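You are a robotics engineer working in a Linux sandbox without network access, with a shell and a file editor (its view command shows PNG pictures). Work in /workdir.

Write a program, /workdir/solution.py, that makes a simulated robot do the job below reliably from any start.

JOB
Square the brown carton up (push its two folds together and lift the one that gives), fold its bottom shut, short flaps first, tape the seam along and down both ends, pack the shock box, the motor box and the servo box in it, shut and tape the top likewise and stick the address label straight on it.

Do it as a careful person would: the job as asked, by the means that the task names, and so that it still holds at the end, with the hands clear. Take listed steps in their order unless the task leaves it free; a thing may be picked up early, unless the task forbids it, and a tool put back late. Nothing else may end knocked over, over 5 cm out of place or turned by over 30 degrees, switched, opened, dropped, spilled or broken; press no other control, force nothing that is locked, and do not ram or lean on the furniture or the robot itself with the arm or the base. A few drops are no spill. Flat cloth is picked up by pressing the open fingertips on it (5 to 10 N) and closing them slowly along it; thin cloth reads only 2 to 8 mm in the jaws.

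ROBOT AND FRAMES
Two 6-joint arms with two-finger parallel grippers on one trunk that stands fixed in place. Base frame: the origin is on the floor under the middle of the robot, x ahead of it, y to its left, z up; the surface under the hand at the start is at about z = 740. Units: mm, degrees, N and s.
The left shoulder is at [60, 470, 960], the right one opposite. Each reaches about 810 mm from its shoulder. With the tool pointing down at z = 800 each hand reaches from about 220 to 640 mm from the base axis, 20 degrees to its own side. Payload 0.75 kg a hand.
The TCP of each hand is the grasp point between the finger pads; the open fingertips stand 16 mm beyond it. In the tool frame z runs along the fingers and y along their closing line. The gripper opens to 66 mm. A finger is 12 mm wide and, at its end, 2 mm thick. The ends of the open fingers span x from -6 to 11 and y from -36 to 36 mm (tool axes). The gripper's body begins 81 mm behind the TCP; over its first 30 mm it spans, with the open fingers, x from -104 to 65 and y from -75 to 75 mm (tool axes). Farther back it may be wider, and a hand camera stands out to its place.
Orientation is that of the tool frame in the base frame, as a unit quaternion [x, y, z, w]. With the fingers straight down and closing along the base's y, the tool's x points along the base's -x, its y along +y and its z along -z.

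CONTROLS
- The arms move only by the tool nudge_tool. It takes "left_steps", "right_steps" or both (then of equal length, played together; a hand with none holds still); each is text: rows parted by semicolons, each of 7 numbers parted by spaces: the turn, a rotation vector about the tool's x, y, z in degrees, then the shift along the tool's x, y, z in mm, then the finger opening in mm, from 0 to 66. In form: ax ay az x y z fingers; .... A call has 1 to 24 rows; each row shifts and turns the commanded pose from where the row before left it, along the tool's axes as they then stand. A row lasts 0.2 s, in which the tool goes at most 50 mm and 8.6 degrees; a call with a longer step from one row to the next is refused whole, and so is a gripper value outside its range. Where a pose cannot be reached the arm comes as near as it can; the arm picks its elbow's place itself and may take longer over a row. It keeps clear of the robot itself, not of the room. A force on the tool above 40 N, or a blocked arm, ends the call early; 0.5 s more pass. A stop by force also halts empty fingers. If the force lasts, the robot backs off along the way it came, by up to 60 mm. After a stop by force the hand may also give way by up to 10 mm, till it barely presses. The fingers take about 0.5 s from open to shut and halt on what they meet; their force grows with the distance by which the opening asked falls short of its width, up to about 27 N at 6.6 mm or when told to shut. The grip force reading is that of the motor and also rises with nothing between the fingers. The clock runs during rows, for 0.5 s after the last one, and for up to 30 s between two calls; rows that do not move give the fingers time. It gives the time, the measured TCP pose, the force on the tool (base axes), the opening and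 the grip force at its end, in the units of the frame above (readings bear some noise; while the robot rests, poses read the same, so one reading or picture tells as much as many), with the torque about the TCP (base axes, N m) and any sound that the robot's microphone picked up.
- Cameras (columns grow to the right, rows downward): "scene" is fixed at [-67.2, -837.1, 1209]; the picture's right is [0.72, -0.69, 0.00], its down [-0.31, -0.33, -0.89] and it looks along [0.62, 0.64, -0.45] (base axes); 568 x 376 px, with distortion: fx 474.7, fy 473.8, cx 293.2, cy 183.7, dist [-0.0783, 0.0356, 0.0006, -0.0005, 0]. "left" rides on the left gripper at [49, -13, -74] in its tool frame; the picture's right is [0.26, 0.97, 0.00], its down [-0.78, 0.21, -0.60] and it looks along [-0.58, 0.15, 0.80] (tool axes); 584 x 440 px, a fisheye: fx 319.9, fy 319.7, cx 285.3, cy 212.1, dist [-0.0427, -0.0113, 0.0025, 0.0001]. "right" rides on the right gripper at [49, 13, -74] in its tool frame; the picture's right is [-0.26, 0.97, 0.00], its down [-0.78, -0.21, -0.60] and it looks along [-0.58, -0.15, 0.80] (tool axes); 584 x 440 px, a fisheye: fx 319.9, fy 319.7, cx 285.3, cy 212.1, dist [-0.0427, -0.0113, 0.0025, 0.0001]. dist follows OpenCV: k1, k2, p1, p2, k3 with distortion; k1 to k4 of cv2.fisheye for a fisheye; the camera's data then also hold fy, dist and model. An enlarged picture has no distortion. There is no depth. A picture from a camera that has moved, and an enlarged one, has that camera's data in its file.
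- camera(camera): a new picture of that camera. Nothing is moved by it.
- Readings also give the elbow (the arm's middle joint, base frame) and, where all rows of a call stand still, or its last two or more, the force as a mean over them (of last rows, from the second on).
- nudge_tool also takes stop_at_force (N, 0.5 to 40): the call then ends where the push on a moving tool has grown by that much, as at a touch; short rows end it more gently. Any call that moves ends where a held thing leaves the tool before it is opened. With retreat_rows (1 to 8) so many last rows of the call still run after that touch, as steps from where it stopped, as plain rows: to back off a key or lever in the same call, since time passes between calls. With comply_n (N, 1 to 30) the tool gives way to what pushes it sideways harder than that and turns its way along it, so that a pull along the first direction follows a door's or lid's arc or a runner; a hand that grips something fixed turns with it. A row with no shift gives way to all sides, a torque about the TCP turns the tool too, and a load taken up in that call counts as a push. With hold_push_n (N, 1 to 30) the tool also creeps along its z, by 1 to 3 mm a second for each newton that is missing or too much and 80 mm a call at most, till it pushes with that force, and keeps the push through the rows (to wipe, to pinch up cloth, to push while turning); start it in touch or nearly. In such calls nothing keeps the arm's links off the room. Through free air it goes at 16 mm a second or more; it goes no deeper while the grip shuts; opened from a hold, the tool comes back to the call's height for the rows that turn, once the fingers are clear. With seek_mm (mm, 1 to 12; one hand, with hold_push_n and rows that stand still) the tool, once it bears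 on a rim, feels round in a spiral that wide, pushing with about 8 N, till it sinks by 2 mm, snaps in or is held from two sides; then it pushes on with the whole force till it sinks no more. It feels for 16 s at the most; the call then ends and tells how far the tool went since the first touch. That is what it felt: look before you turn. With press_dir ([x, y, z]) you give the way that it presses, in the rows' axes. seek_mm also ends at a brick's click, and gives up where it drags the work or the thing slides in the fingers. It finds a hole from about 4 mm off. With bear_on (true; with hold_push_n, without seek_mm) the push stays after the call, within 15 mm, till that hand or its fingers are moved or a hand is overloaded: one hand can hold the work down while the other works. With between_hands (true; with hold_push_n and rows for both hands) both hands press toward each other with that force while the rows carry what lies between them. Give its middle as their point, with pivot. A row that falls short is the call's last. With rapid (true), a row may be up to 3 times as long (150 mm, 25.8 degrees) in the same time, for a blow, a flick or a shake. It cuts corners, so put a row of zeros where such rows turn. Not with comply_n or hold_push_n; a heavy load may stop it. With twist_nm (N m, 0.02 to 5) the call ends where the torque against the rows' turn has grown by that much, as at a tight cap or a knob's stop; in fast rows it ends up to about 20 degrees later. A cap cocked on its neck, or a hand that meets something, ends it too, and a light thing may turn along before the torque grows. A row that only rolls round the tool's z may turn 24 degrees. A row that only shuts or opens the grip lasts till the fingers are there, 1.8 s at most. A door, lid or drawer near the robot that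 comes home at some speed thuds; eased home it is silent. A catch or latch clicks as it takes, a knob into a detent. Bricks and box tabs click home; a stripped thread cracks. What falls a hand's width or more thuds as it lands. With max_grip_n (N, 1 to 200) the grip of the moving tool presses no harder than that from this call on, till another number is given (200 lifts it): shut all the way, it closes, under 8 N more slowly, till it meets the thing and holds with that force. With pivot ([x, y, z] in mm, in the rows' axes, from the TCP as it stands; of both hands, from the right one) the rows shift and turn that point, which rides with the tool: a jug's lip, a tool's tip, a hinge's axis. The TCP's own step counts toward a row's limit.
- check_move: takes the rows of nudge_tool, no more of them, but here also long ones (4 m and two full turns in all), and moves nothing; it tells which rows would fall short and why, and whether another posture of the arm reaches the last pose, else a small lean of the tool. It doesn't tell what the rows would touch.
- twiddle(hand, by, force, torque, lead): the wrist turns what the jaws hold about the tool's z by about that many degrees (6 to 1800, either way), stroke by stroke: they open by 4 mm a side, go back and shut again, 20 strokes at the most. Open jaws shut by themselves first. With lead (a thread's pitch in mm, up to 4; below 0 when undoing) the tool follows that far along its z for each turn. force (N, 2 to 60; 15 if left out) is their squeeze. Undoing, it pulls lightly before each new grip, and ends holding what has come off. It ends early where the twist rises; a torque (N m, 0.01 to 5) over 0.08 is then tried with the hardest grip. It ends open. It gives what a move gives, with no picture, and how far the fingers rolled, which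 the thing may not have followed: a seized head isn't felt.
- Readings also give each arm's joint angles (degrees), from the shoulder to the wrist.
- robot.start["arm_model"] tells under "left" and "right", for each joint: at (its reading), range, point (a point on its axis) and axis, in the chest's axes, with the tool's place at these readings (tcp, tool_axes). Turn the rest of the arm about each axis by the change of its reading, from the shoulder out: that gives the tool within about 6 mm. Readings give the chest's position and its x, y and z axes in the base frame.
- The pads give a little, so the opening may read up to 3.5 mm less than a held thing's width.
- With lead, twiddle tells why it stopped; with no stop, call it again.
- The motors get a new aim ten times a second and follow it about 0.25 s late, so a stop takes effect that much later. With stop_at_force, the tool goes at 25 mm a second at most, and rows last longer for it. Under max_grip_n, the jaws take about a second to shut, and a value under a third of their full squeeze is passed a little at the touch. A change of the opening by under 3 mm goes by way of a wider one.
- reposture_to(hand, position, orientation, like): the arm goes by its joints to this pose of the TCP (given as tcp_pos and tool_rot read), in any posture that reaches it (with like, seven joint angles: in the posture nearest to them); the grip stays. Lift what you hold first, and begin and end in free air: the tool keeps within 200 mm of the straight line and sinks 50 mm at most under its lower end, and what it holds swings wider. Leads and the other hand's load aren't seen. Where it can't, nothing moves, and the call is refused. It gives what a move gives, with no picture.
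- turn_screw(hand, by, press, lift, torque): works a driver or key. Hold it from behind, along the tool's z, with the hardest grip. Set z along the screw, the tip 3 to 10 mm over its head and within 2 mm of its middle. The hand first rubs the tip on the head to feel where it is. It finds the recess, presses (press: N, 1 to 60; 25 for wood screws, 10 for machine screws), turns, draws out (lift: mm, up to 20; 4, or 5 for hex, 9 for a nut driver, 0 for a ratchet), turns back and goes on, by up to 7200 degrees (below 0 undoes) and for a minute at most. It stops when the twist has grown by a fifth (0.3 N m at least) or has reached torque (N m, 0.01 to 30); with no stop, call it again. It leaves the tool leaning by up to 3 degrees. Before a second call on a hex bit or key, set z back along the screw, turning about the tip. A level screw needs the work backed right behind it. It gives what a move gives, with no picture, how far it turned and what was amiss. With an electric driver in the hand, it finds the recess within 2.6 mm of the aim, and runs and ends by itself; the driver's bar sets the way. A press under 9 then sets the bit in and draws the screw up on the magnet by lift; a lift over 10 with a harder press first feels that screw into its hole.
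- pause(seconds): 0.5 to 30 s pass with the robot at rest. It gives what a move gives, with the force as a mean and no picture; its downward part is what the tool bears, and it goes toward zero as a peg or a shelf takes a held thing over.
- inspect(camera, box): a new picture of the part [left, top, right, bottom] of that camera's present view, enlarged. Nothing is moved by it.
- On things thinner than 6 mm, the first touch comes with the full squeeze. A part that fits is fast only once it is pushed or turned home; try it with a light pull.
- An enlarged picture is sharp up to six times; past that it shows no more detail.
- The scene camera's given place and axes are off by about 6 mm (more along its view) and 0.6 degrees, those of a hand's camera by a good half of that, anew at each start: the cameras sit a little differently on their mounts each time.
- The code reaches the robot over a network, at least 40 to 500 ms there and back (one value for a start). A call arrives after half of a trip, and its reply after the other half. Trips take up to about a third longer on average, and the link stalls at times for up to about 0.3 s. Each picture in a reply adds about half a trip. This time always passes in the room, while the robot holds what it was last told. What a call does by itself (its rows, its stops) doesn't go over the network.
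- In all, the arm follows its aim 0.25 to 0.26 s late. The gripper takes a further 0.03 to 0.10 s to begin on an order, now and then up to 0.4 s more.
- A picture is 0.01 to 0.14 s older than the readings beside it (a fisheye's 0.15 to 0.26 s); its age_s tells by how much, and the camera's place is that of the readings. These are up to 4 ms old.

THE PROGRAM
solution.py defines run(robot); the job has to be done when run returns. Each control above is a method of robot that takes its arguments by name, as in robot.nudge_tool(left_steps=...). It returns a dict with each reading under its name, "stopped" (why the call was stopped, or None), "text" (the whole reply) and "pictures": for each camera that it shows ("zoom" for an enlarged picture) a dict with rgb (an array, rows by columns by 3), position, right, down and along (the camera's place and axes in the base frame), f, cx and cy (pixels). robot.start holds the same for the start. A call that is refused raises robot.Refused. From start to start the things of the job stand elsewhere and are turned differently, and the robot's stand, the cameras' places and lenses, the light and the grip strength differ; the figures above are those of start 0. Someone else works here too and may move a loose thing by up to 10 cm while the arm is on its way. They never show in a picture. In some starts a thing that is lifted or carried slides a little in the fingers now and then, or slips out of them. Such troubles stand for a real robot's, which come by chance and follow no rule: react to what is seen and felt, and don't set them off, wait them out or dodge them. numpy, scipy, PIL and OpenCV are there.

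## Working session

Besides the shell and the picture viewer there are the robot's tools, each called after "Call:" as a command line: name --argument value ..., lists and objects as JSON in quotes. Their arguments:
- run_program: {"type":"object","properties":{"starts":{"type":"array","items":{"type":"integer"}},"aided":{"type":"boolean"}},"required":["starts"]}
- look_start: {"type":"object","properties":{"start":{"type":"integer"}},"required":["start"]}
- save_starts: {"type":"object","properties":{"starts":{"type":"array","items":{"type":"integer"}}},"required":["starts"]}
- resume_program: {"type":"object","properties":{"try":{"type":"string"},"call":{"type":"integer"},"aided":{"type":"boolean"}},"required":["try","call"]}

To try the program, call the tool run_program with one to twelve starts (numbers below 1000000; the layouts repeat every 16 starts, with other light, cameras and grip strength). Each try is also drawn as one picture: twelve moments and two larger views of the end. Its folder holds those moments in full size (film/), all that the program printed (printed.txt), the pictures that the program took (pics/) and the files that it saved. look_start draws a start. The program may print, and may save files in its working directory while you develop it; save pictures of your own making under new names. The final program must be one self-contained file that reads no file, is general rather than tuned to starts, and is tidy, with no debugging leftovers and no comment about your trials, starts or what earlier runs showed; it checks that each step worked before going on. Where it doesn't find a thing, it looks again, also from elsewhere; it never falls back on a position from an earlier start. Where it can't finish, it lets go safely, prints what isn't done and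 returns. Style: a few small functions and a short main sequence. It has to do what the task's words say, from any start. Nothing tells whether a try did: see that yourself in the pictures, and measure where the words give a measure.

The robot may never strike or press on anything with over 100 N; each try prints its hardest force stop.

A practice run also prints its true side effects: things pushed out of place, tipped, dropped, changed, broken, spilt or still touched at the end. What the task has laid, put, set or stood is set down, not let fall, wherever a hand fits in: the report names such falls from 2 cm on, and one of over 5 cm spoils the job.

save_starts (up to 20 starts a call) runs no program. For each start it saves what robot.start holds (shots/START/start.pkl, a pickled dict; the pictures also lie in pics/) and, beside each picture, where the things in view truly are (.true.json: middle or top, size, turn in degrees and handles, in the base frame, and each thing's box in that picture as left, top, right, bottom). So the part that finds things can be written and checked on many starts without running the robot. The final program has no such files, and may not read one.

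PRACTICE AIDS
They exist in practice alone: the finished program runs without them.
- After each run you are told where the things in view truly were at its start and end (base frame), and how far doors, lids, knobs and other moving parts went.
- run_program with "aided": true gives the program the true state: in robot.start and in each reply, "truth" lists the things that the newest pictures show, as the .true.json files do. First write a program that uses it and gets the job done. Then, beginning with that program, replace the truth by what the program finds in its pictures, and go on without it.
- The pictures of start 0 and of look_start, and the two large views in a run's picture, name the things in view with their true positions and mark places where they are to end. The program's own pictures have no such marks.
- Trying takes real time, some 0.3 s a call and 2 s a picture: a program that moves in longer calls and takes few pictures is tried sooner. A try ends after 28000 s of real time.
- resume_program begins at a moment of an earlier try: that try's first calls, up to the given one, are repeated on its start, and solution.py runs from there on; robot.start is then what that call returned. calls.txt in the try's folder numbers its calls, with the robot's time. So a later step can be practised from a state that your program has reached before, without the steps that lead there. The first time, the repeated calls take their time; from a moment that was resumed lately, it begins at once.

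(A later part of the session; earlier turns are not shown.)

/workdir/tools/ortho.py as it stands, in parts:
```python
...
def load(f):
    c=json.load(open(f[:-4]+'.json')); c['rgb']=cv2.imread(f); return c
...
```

```bash
cd /workdir; cat src/vision.py; cat tools/mk.py; cat src/dbg.py src/e1.py
```

```text
# ---------------------------------------------------------------- seeing

# Ranges of hue (degrees) and strength in the plane of log(red / green) and log(blue / green).
COLOURS = {"card": (-70, -42, 0.19, 0.68), "amber": (-72, -49, 0.6, 1.6), "taped card": (-72, -42, 0.19, 1.6),
           "red": (-22, 10, 0.55, 3), "purple": (35, 85, 0.25, 3), "blue": (110, 165, 0.3, 3), "green": (-175, -115, 0.27, 3)}
BOXES = {"shock box": ("blue", 120, 42, 24), "motor box": ("green", 76, 42, 42), "servo box": ("purple", 62, 46, 32)}


def morph(mask, operation, size):
    return cv2.morphologyEx(np.uint8(mask), operation, cv2.getStructuringElement(cv2.MORPH_ELLIPSE, (size, size)))


class View:
    """A hand camera's picture, white-balanced on its greys."""

    def __init__(self, picture, arm):
        self.arm, self.angles = arm, arm.angles
        self.given = Pose(picture["position"], axes(picture["along"], picture["right"]))
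        self.focus, self.middle = np.array([picture["f"], picture["fy"]]), np.array([picture["cx"], picture["cy"]])
        self.slants = np.linspace(0, 1.5, 300)
        self.radii = self.slants * np.polyval([*picture["dist"][::-1], 1], self.slants ** 2)
        self.rgb = np.ascontiguousarray(picture["rgb"], np.uint8)
        smooth = cv2.GaussianBlur(np.float32(self.rgb), (0, 0), 0.8)
        tint = np.log((smooth[..., ::2] + 4) / (smooth[..., 1:2] + 4))
        grey = (abs(tint).max(2) < 0.2) & (smooth[..., 1] > 70)
        grey[0, 0] = True
        tint -= np.median(tint[grey], 0)
        self.light = smooth.max(2) / max(np.median(smooth.max(2)[grey]), 70)
        self.hue, self.strength = heading(tint.T).T, np.linalg.norm(tint, axis=2)
        dark = morph((self.light < 0.5) & (self.strength < 0.22), cv2.MORPH_OPEN, 7)
        self.rim = np.pad(np.zeros_like(dark[4:-4, 4:-4]), 4, constant_values=1) > 0
        self.hands = (morph(dark, cv2.MORPH_DILATE, 9) > 0) | self.rim
        self.place()

    def place(self):
        self.pose = self.arm.correction(self.angles) @ self.given @ self.arm.mount

    @functools.cache
    def mask(self, colour):
        white = (self.light > 1.22) & (self.strength < 0.3)
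        if colour == "white":
            return morph(morph(white & (self.strength < 0.15), cv2.MORPH_CLOSE, 15), cv2.MORPH_OPEN, 9)
        low, high, weak, strong = COLOURS[colour]
        mask = (low < self.hue) & (self.hue < high) & (weak < self.strength) & (self.strength < strong)
        mask = morph(mask & (self.light > 0.12), cv2.MORPH_OPEN, 5 if "card" in colour else 3)
        if colour in ("blue", "green", "purple"):
            mask |= morph(mask, cv2.MORPH_DILATE, 41) & white & ((self.strength < 0.12) | (abs(self.hue + 55) > 40))
        return morph(mask, cv2.MORPH_CLOSE, 9 if "card" in colour else 5)

    def hidden(self, colour):
        """Where an outline may be cut off. The label lies on something as dark as the hands."""
        return self.rim if colour == "white" else self.hands

    def rays(self, pixels):
        """The directions, in the camera's axes, in which pixels look."""
        off = (np.reshape(pixels, (-1, 2)) - self.middle) / self.focus
        radius = np.linalg.norm(off, axis=1, keepdims=True) + 1e-9
        slant = np.interp(radius, self.radii, self.slants)
        return np.column_stack([off / radius * np.sin(slant), np.cos(slant)])

    def pixels(self, points):
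        ahead = self.pose.inverse().at(points)
        aside = np.linalg.norm(ahead[..., :2], axis=-1, keepdims=True) + 1e-9
        radius = np.interp(np.arctan2(aside, ahead[..., 2:]), self.slants, self.radii)
        return ahead[..., :2] / aside * radius * self.focus + self.middle

    def sample(self, image, points):
        """The values of image where it shows a grid of points."""
        return cv2.remap(np.float32(image), np.float32(self.pixels(points)), None, cv2.INTER_LINEAR)

    def misses(self, rays, solids):
        """By how many pixels each ray passes outside the convex solids."""
        least = np.ones(len(rays))
        for solid in solids:
            corners = (solid - self.pose.p) @ self.pose.R
            sides = np.cross(corners[:, None], corners).reshape(-1, 3)
            sides = sides[((sides @ corners.T).max(1) < 1e-3) & sides.any(1)]
            if len(sides):
                least = np.minimum(least, (rays @ sides.T / np.linalg.norm(sides, axis=1)).max(1))
        return self.focus[0] * least + 0.5

    def outline(self, colour, solids, slack, most=250):
        """Rays along the uncovered edges of the patches of that colour which lie about the solids."""
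        found = [np.zeros((0, 3))]
        for patch in cv2.findContours(self.mask(colour), cv2.RETR_EXTERNAL, cv2.CHAIN_APPROX_NONE)[0]:
            rays = self.rays(patch)
            off = self.misses(rays, solids)
            if cv2.contourArea(patch) > 80 and off.min() < 1:
                found.append(rays[(off < slack) & ~self.hidden(colour)[patch[:, 0, 1], patch[:, 0, 0]]])
        rays = np.vstack(found)
        return rays[::1 + len(rays) // most]

    def filled(self, colour, solids):
        """For points within the solids that are in plain view, whether they show that colour."""
        points = np.vstack([0.85 * solid + 0.15 * solid.mean(0) for solid in solids])[None]
        shown = self.sample(morph(self.mask(colour), cv2.MORPH_DILATE, 7), points)[0] > 0.5
        return shown[shown | (self.sample(~self.hidden(colour), points)[0] > 0.5)]


def soften(errors, scale):
    """Makes least squares care ever less for errors beyond scale."""
    return np.sign(errors) * np.sqrt(np.log1p((errors / scale) ** 2))


def search(views, colour, z, length, width, near=None):
    """The x, y and yaw at which a rectangle of that colour shows best at height z."""
    grid = np.stack(np.meshgrid(np.arange(120, 780, 4.0), np.arange(-850, 520, 4.0), [z]), -1)[:, :, 0]
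    shown = sum(view.sample(view.mask(colour), grid) for view in views)
    seen = sum(view.sample(view.mask(colour) | ~view.hidden(colour), grid) for view in views)
    votes = (2 * shown - seen) / (seen + 0.5)
    half = int(np.hypot(length, width) / 8) + 5
    dy, dx = 4 * np.mgrid[-half:half + 1, -half:half + 1]
    found = []
    for yaw in range(-90, 90, 6):
        out = np.maximum(abs(dx * cos(yaw) + dy * sin(yaw)) - length / 2, abs(dy * cos(yaw) - dx * sin(yaw)) - width / 2)
        score = cv2.filter2D(votes, -1, np.float32(1.6 * (out < 0) - 0.6 * (out < 16)), borderType=cv2.BORDER_CONSTANT)
        if near is not None:
            score *= np.linalg.norm(grid[..., :2] - near[:2], axis=2) < 150
        found.append((score.max(), *grid.reshape(-1, 3)[score.argmax(), :2], yaw))
    return np.array(max(found)[1:])


def fit(views, model, guess, spread, slack=30):
    """Fits the numbers of model, which gives solids by colour, to the outlines in views.

    Returns the numbers and, from 0 to 1, how well the model then agrees with the views."""
    guess, spread = np.array(guess, float), np.array(spread, float)

    def errors(steps):
        solids = model(guess + steps * spread)
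        return np.concatenate([view.misses(rays, solids[colour]) for view, colour, rays in sights])

    steps = np.zeros(len(guess))
    for scale in (slack * 0.4, 4, 1.5):
        shown = model(guess + steps * spread).items()
        sights = [(view, colour, view.outline(colour, solids, slack)) for view in views for colour, solids in shown]
        steps = least_squares(lambda s: np.r_[soften(errors(s), scale), s], steps, max_nfev=12).x
        slack = min(slack, 30)
    numbers, left = guess + steps * spread, abs(errors(steps))
    filled = np.concatenate([view.filled(*shape) for view in views for shape in model(numbers).items()])
    return numbers, (left < 3).sum() / (len(left) + 20) * filled.sum() / (len(filled) + 0.1)


def best(fits):
    return max(fits, key=lambda found: found[1])


def matches(views):
    """For each spot that shows in two views: their numbers and the two rays."""
    finder, spots, pairs = cv2.SIFT_create(1500, contrastThreshold=0.03), [], []
    for i, view in enumerate(views):
        grey = cv2.resize(cv2.cvtColor(view.rgb, cv2.COLOR_RGB2GRAY), None, fx=2, fy=2, interpolation=cv2.INTER_CUBIC)
        points, marks = finder.detectAndCompute(grey, cv2.resize(np.uint8(~view.hands), None, fx=2, fy=2))
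        if len(points) < 20:
            continue
        rays = view.rays((cv2.KeyPoint_convert(points) - 0.75) / 2)
        for j, other_rays, other_marks in spots:
            same = [a for a, b in cv2.BFMatcher().knnMatch(marks, other_marks, k=2) if a.distance < 0.7 * b.distance]
            if len(same) >= 15:
                pairs += [(i, j, rays[m.queryIdx], other_rays[m.trainIdx]) for m in same[::1 + len(same) // 60]]
        spots.append((i, rays, marks))
    if len(pairs) < 100:
        raise Failed("too little shows to calibrate the arms")
    return map(np.array, zip(*pairs))


def calibrate(arms, views, flat):
    """Finds the joint offsets and camera mounts with which the views agree and the flat carton lies on the table."""
    first, second, first_rays, second_rays = matches(views)
    edges = [view.outline("card", flat_carton(flat)["card"], 30, 120) for view in views]
    spread = np.array([1, 0.6, 0.6, 2, 2, 3] + [0.35] * 3 + [3.5] * 3)

    def errors(steps):
        for arm, numbers in zip(arms, steps[3:].reshape(2, -1) * spread):
            arm.offsets, arm.mount = numbers[:6], Pose(numbers[9:], turn(numbers[6:9]))
        for view in views:
            view.place()
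        R, p = np.array([view.pose.R for view in views]), np.array([view.pose.p for view in views])
        a, b = np.einsum("nij,nj->ni", R[first], first_rays), np.einsum("nij,nj->ni", R[second], second_rays)
        across = np.cross(p[second] - p[first], [a, b])
        apart = views[0].focus[0] * (across[0] * b).sum(1) / np.sqrt((across ** 2).sum((0, 2)) + 1)
        solids = flat_carton(flat + steps[:3] * 30)["card"]
        return np.concatenate([apart] + [view.misses(rays, solids) / 2 for view, rays in zip(views, edges)])

    steps = np.zeros(27)
    for scale in (15, 4, 1):
        steps = least_squares(lambda s: np.r_[soften(errors(s), scale), s], steps, max_nfev=10).x
    return np.median(abs(errors(steps)))


# ---------------------------------------------------------------- the shapes of the things

def block(x, y, z):
    return np.array([(a, b, c) for a in x for b in y for c in z], float)


def drum(x, y, radius, z):
    return np.array([(x + radius * cos(a), y + radius * sin(a), c) for a in range(0, 360, 24) for c in z])


# The height of the carton's upper creases after none, one and two quarter turns.
STANCES = UPSIDE_DOWN, ON_ITS_SIDE, UPRIGHT = 171, 156, 101
# The tape gun, from the middle of its handle: x toward its head, z up as it lies on the table.
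ROLLER = np.array([234.5, -32.5, 0])
HANDLE = block((-64, 64), (-9, 9), (-14, 14))
GUN_SIDE = {"red": [HANDLE, drum(123, 26.7, 36.2, (25.5,))]}
GUN_FRONT = {"red": [HANDLE], "amber": [drum(123, 26.7, 50.5, (-24, 24)), block((150, 235), (-10,), (-24, 24)),
                                        drum(*ROLLER[:2], 12, (-24, 24))]}


def tape_gun(pose, parts=GUN_SIDE):
    return {colour: [pose.at(solid) for solid in solids] for colour, solids in parts.items()}


def flat_carton(numbers):
    sheets = [block((-126, 126), (-178, 28), (12.3,)), block((-122.5, 122.5), (28, 176), (10,)),
              block((-50, 50), (-181, 181), (10,)), block((-126, 126), (-28, 178), (3.5,))]
    return {"card": [placed(*numbers).at(sheet) for sheet in sheets]}


def standing_carton(numbers, height):
    """Numbers: x, y, yaw, skew, and how far the left, near, right and far upper flaps are folded in."""
    place, skew = placed(*numbers[:3]), np.eye(3) + np.outer(Y, X) * sin(numbers[3])
    solids = [block((-108, 108), (-89, 89) if height == ON_ITS_SIDE else (-78, 78), (0, height))]
    for k, angle in enumerate(numbers[4:]):
        out, half, z = (76, 103, 3.5) if k % 2 else (106, 72, 0)
        flap = Pose(R=turn(Z, 90 * k)) @ Pose((out, 0, height + z), turn(Y, -angle))
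        solids.append(flap.at(block((0,), (-half, half), (0, 74))))
    return {"taped card": [place.at(solid @ skew) for solid in solids]}


def hanging_label(hand, numbers):
    """Numbers: how far the label's held end lies ahead of and beside hand, its yaw, and the droop of its free thirds."""
    x, y, yaw, *droops = numbers
    joint, solids = hand @ placed(x, y, yaw, 0), []
    for droop in (0, *droops):
        solids.append((joint @ Pose(R=turn(Y, droop))).at(block((0, 38), (-38, 38), (0,))))
        joint = joint @ Pose(turn(Y, droop) @ X * 38)
    return {"white": solids}


def find_seam(view, carton):
    """How far to the side the dark line between the long flaps lies, and how much darker than the card it is."""
    lines = block(range(-16, 17), range(-8, 9), (0,))
    points = np.array([[(x, aside + slope * (x + 60) / 190, 6) for x in range(-95, 91, 6)] for aside, slope, _ in lines])
    a, b, c = (view.sample(view.light, carton.at(points + Y * step)) for step in (-3, 0, 3))
    return best(zip(lines[:, 0], np.clip(1 - b / (np.minimum(a, c) + 0.001), -0.15, 0.15).mean(1)))


def find_flat(views, near=None):
    return fit(views, flat_carton, search(views, "card", TABLE + 10, 250, 360, near), (30, 30, 15))


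def find_gun(views, near=None):
    x, y, yaw = search(views, "red", TABLE + 38, 120, 24, near)
    return best(fit(views, lambda n: tape_gun(placed(*n, TABLE + 29)), (x, y, yaw + more), (20, 20, 15)) for more in (0, 180))


def find_label(views, near=None, height=75):
    sheet = block((-57, 57), (-38, 38), (height,))
    guess = search(views, "white", TABLE + height, 114, 76, near)
    return fit(views, lambda n: {"white": [placed(*n).at(sheet)]}, guess, (15, 15, 10), 12)


def find_box(name, views, near=None):
    colour, length, width, height = BOXES[name]
    solid = block((1 - length / 2, length / 2 - 1), (1 - width / 2, width / 2 - 1), (4, height + 2))
    x, y, yaw = search(views, colour, TABLE + height * 0.8, length, width, near)
    return best(fit(views, lambda n: {colour: [placed(*n).at(solid)]}, (x, y, yaw + more), (20, 20, 40)) for more in (0, 60, -60))


FINDERS = {"flat carton": find_flat, "tape gun": find_gun, "address label": find_label,
           **{name: functools.partial(find_box, name) for name in BOXES}}


"""mk.py first:last [zoomed,names] [run:start:call] [e2.py] : builds solution.py from the parts. TRIES env limits attempts."""
import sys,pickle,glob,os
A=sys.argv[1:]; a,b=A[0].split(':')
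src=''.join(open(f'src/{p}.py').read() for p in('core','vision','job','dbg'))+open('src/'+next((x for x in A if x.endswith('.py')),'e1.py')).read()
src+=f"\nFIRST,LAST,ZOOMED={a or 0},{b or 99},{tuple(next((x for x in A[1:] if ':' not in x and '.' not in x),'').split(','))}\n"
if 'TRIES' in os.environ: src=src.replace('for self.tried in range(4)','for self.tried in range(%s)'%os.environ['TRIES'])
for x in A[1:]:
    if x.count(':')==2:
        r,s,call=map(int,x.split(':')); d=f'runs/{r:03}_start{s}'; log=pickle.load(open(d+'/log.pkl','rb'))[0]
        st=[e for e in log if e[0]<=call][-1][4]; st['g']=([e for e in log if e[0]>call] or log[-1:])[0][4]['g']
        src+='\nSTATE='+repr((call,st))+'\n'
open('solution.py','w').write(src)


# ---- development aids (not part of the final program)
import copy, pickle, sys, time, traceback
np.set_printoptions(precision=1, suppress=True, linewidth=200)
def freeze(o):
    if isinstance(o, Pose): return ("P", o.p.tolist(), np.asarray(o.R).tolist(), None if o.gap is None else float(o.gap))
    if isinstance(o, np.ndarray): return ("A", o.tolist())
    if isinstance(o, dict): return {k: freeze(v) for k, v in o.items()}
    if isinstance(o, (np.floating, np.integer)): return float(o)
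    return o
def thaw(o):
    if isinstance(o, tuple) and o and o[0] == "P": return Pose(o[1], np.array(o[2]), o[3])
    if isinstance(o, tuple) and o and o[0] == "A": return np.array(o[1])
    if isinstance(o, dict): return {k: thaw(v) for k, v in o.items()}
    return o
def state(g):
    return freeze({"g": {k: len(v) if k == "free" else v for k, v in vars(g).items() if k not in ("robot", "arms", "left", "right", "reply", "views")}, **{a.name: vars(a) for a in g.arms}})
def where(skip=2):
    fr = sys._getframe(skip); out = []
    while fr and fr.f_code.co_name != "main":
        if fr.f_code.co_name not in ("move", "grip", "attempt", "<lambda>", "<genexpr>", "wait", "see", "best", "f", "fit"): out.append(f"{fr.f_code.co_name}:{fr.f_lineno}")
        fr = fr.f_back
    return out or ["main:0"]
class Spy:
    zoomed = (); cams = {}
    def __init__(s, robot): s.r = robot; s.start = robot.start; s.Refused = robot.Refused; s.n = 0; s.log = []; s.rig = None
    def __getattr__(s, k):
        def f(**kw):
            if k == "reposture_to" and "STATE" in globals() and not s.rig: return
            s.n += 1; g = s.rig; w = where()
            if "DRY" in globals(): s.r.where, s.r.rig = w, g
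            r = getattr(s.r, k)(**kw)
            keep = {a: b for a, b in r.items() if a not in ("pictures", "text", "arm_model") and (a != "truth" or r.get("pictures"))}
            keep["extra"] = [l for l in r["text"].split("\n") if "stopped" in l or "reach" in l or "heard" in l]
            s.log.append((s.n, k, {a: "steps" in a or b for a, b in kw.items()}, keep, g and state(g), w))
            if g and k == "nudge_tool" and "DRY" not in globals() and (r["stopped"] or not w[0].startswith("travel") and any(x.split(":")[0] in s.zoomed for x in w[:1])):
                cam = s.cams.get(w[0].split(":")[0])
                if cam: s.camera(camera=cam)
                else: zoom(g)
            return r
        return f
def zoom(g, P=None, half=190):
    if P is None: P = g.carton.p if g.carton else np.array([450, -260, 800])
    c = SCENE[0] = SCENE[0] or g.robot.start.get("pictures", {}).get("scene") or g.robot.camera(camera="scene")["pictures"]["scene"]
    q = np.array([c["right"], c["down"], c["along"]]) @ (P - np.array(c["position"]))
    u, v, k = c["cx"] + c["f"] * q[0] / q[2], c["cy"] + c["f"] * q[1] / q[2], c["f"] * half / q[2]; H, W = c["rgb"].shape[:2]
    g.robot.inspect(camera="scene", box=[int(b) for b in [max(0, u - 1.4 * k), max(0, v - k), min(W, u + 1.4 * k), min(H, v + k)]])
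SCENE = [None]; NOTES = []; SPY = []
def noting(fn, name):
    def f(*a, **k):
        out = fn(*a, **k); NOTES.append((SPY[0].n, name, where(), copy.deepcopy(out))); return out
    return f
def run(robot):
    global fit, calibrate
    if "DRY" not in globals(): fit, calibrate = noting(fit, "fit"), noting(calibrate, "cal")
    spy = Spy(robot); SPY[:] = [spy]; g = Bench(spy); spy.rig = g
    if "STATE" in globals():
        spy.n += STATE[0]; st = thaw(STATE[1]); vars(g).update(st["g"])
        for a in g.arms: vars(a).update(st[a.name])
        g.read(g.reply); g.free = g.arms[-st["g"].get("free", 2 - g.left.push.any()):]
    Failed.__init__ = lambda e, *a: (NOTES.append((spy.n, "FAIL", where(), a)), Exception.__init__(e, *a))[1]
    try: main(g)
    except Failed as e: print("FAILED", e)
    except Exception: print("FAILED", traceback.format_exc())
    finally:
        if "DRY" not in globals(): zoom(g); pickle.dump((spy.log, NOTES), open("log.pkl", "wb")); print(" " * 2700)
def main(g):
    g.robot.zoomed=ZOOMED
    for name,*step in STEPS[FIRST:LAST]:
        if not g.attempt(*step): g.let_go(g.left); raise Failed(name)
```

```bash
cd /workdir; cat > tmp/q.py <<'E'
import pickle,glob,numpy as np
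for d in sorted(glob.glob('runs/07[123]_start*')):
    try: log,notes=pickle.load(open(d+'/log.pkl','rb'))
    except Exception: continue
    f=[np.linalg.norm(e[3]['left_force']) for e in log if 'left_force' in e[3] and any('tape_left_end' in w for w in e[5])]
    z=[e[3]['left_force'][2] for e in log if 'left_force' in e[3] and any('tape_left_end' in w for w in e[5])]
    if f: print(d, len(f), 'norm %.1f..%.1f'%(min(f),max(f)), 'z med %.1f'%np.median(z))
E
python3 tmp/q.py; awk 'length>130 {print FILENAME":"FNR": "length}' src/core.py src/vision.py src/job.py; awk 'length>120' src/core.py src/vision.py src/job.py | wc -l; cat tools/ed.py
```

```text
runs/071_start3201 8 norm 21.4..25.9 z med 23.9
runs/071_start3205 8 norm 23.9..28.4 z med 25.4
runs/071_start3207 8 norm 22.7..26.6 z med 24.2
runs/071_start3208 8 norm 22.5..28.1 z med 24.3
runs/071_start3209 4 norm 25.4..27.2 z med 25.9
runs/071_start3212 20 norm 22.0..25.9 z med 24.0
runs/071_start3213 8 norm 23.3..26.4 z med 24.6
runs/071_start3215 8 norm 22.1..27.3 z med 24.1
runs/073_start4802 34 norm 23.2..28.4 z med 25.1
runs/073_start4803 10 norm 22.4..28.0 z med 24.9
runs/073_start4804 13 norm 18.5..25.5 z med 21.2
runs/073_start4805 5 norm 23.8..25.4 z med 23.8
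runs/073_start4806 10 norm 23.6..27.3 z med 24.9
runs/073_start4807 10 norm 22.8..27.6 z med 25.0
runs/073_start4808 10 norm 22.6..27.7 z med 25.2
runs/073_start4812 8 norm 23.1..25.6 z med 24.2
runs/073_start4814 4 norm 2.9..26.9 z med 26.6
src/job.py:113: 135
src/job.py:146: 140
src/job.py:147: 132
src/job.py:255: 134
src/job.py:261: 142
src/job.py:264: 134
src/job.py:308: 143
src/job.py:311: 132
src/job.py:332: 133
src/job.py:371: 131
src/job.py:452: 131
src/job.py:492: 136
src/job.py:522: 136
src/job.py:587: 131
src/job.py:601: 147
src/job.py:635: 138
src/job.py:653: 142
src/job.py:671: 131
src/job.py:674: 140
src/job.py:719: 137
src/job.py:738: 143
56
def edit(f,*pairs):
    s=open(f).read()
    for a,b in zip(pairs[::2],pairs[1::2]):
        if isinstance(a,tuple):
            i=s.index(a[0]); j=s.index(a[1],i) if a[1] else len(s); s=s[:i]+b+s[j:]
        else:
            assert s.count(a)==1,(s.count(a),a); s=s.replace(a,b)
    open(f,'w').write(s)
```

```bash
cd /workdir; ls runs/073_start4802 | head; head -c 1200 runs/073_start4802/calls.txt; ls runs/073_start4802/pics | head -8; ls runs/073_start4802/pics | wc -l; du -sh runs; df -h . | tail -1; cat tools/fails.sh
```

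```text
calls.txt
film
film.png
log.pkl
pics
printed.txt
solution.py
1 1.1 s pause
2 1.9 s reposture_to
3 2.8 s reposture_to
4 5.0 s nudge_tool
5 6.1 s pause
6 6.3 s camera
7 6.5 s camera
8 11.7 s nudge_tool
9 12.8 s pause
10 12.9 s camera
11 13.2 s camera
12 18.1 s nudge_tool
13 19.2 s pause
14 19.4 s camera
15 19.6 s camera
16 25.2 s nudge_tool
17 29.4 s nudge_tool
18 30.6 s pause
19 30.7 s camera
20 30.9 s camera
21 36.5 s nudge_tool
22 37.6 s nudge_tool
23 38.8 s pause
24 38.9 s camera
25 39.1 s camera
26 42.9 s nudge_tool
27 44.0 s pause
28 44.2 s camera
29 44.4 s camera
30 50.0 s nudge_tool
31 55.1 s nudge_tool
32 56.2 s pause
33 56.3 s camera
34 56.6 s camera
35 71.8 s nudge_tool
36 74.5 s nudge_tool
37 77.1 s nudge_tool
38 78.2 s pause
39 78.3 s camera
40 80.9 s nudge_tool
41 82.7 s nudge_tool
42 84.9 s nudge_tool
43 87.2 s nudge_tool
44 89.0 s nudge_tool
45 91.2 s nudge_tool
46 92.4 s pause
47 92.5 s camera
48 98.4 s nudge_tool
49 100.5 s nudge_tool
50 102.5 s nudge_tool
51 103.8 s nudge_tool
52 105.0 s nudge_tool
53 106.3 s nudge_tool
54 108.5 s nudge_tool
55 110.0 s nudge_tool
56 113.2 s nudge_tool
57 116.9 s pause
58 118.1 s nudge_tool
59 120.9 s nudge_tool
60 122.2 s nudge_tool
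61 125.8 s nudge_tool
62 131.3 s nudge_tool
63 136.7 s nudg000_left.json
000_left.png
000_right.json
000_right.png
000_scene.json
000_scene.png
007_left.json
007_left.png
206
2.2G	runs
/dev/vda        252G  3.6G   78G   5% /
for d in runs/$(printf %03d $1)_*; do s=${d##*start}; [ -f $d/log.pkl ] && { echo -n "$s: "; ONLY='FAIL|x$' python3 tools/v.py $1:$s t 0 9999 | grep -E '^[0-9]+ (FAIL|x .*(stopped|reach|thud))' | sed 's/require:19 //; s/FAIL //' | cut -c1-${2:-150} | tr '\n' ';'; echo; }; done
```

```bash
cd /workdir; awk 'length>120 {print FILENAME":"FNR": "length}' src/core.py src/vision.py src/job.py | tr '\n' ' '; which black ruff yapf autopep8 pyflakes flake8; python3 -c "import pyflakes" 
```

```text
src/core.py:249: 123 src/vision.py:5: 126 src/vision.py:115: 121 src/vision.py:233: 121 src/vision.py:245: 121 src/vision.py:256: 126 src/vision.py:269: 130 src/job.py:7: 121 src/job.py:52: 129 src/job.py:85: 124 src/job.py:113: 135 src/job.py:114: 127 src/job.py:116: 130 src/job.py:124: 121 src/job.py:129: 121 src/job.py:130: 127 src/job.py:146: 140 src/job.py:147: 132 src/job.py:170: 122 src/job.py:185: 121 src/job.py:192: 126 src/job.py:193: 127 src/job.py:218: 123 src/job.py:224: 126 src/job.py:232: 124 src/job.py:255: 134 src/job.py:256: 122 src/job.py:258: 121 src/job.py:261: 142 src/job.py:264: 134 src/job.py:294: 127 src/job.py:301: 121 src/job.py:308: 143 src/job.py:311: 132 src/job.py:313: 130 src/job.py:326: 123 src/job.py:332: 133 src/job.py:371: 131 src/job.py:408: 126 src/job.py:424: 126 src/job.py:425: 124 src/job.py:452: 131 src/job.py:470: 128 src/job.py:492: 136 src/job.py:522: 136 src/job.py:587: 131 src/job.py:601: 147 src/job.py:606: 122 src/job.py:618: 122 src/job.py:635: 138 src/job.py:653: 142 src/job.py:671: 131 src/job.py:674: 140 src/job.py:719: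 137 src/job.py:722: 121 src/job.py:738: 143 which: no black in (/usr/local/sbin:/usr/local/bin:/usr/sbin:/usr/bin:/sbin:/bin)
which: no ruff in (/usr/local/sbin:/usr/local/bin:/usr/sbin:/usr/bin:/sbin:/bin)
which: no yapf in (/usr/local/sbin:/usr/local/bin:/usr/sbin:/usr/bin:/sbin:/bin)
which: no autopep8 in (/usr/local/sbin:/usr/local/bin:/usr/sbin:/usr/bin:/sbin:/bin)
which: no pyflakes in (/usr/local/sbin:/usr/local/bin:/usr/sbin:/usr/bin:/sbin:/bin)
which: no flake8 in (/usr/local/sbin:/usr/local/bin:/usr/sbin:/usr/bin:/sbin:/bin)
Traceback (most recent call last):
  File "<string>", line 1, in <module>
    import pyflakes
ModuleNotFoundError: No module named 'pyflakes'
```

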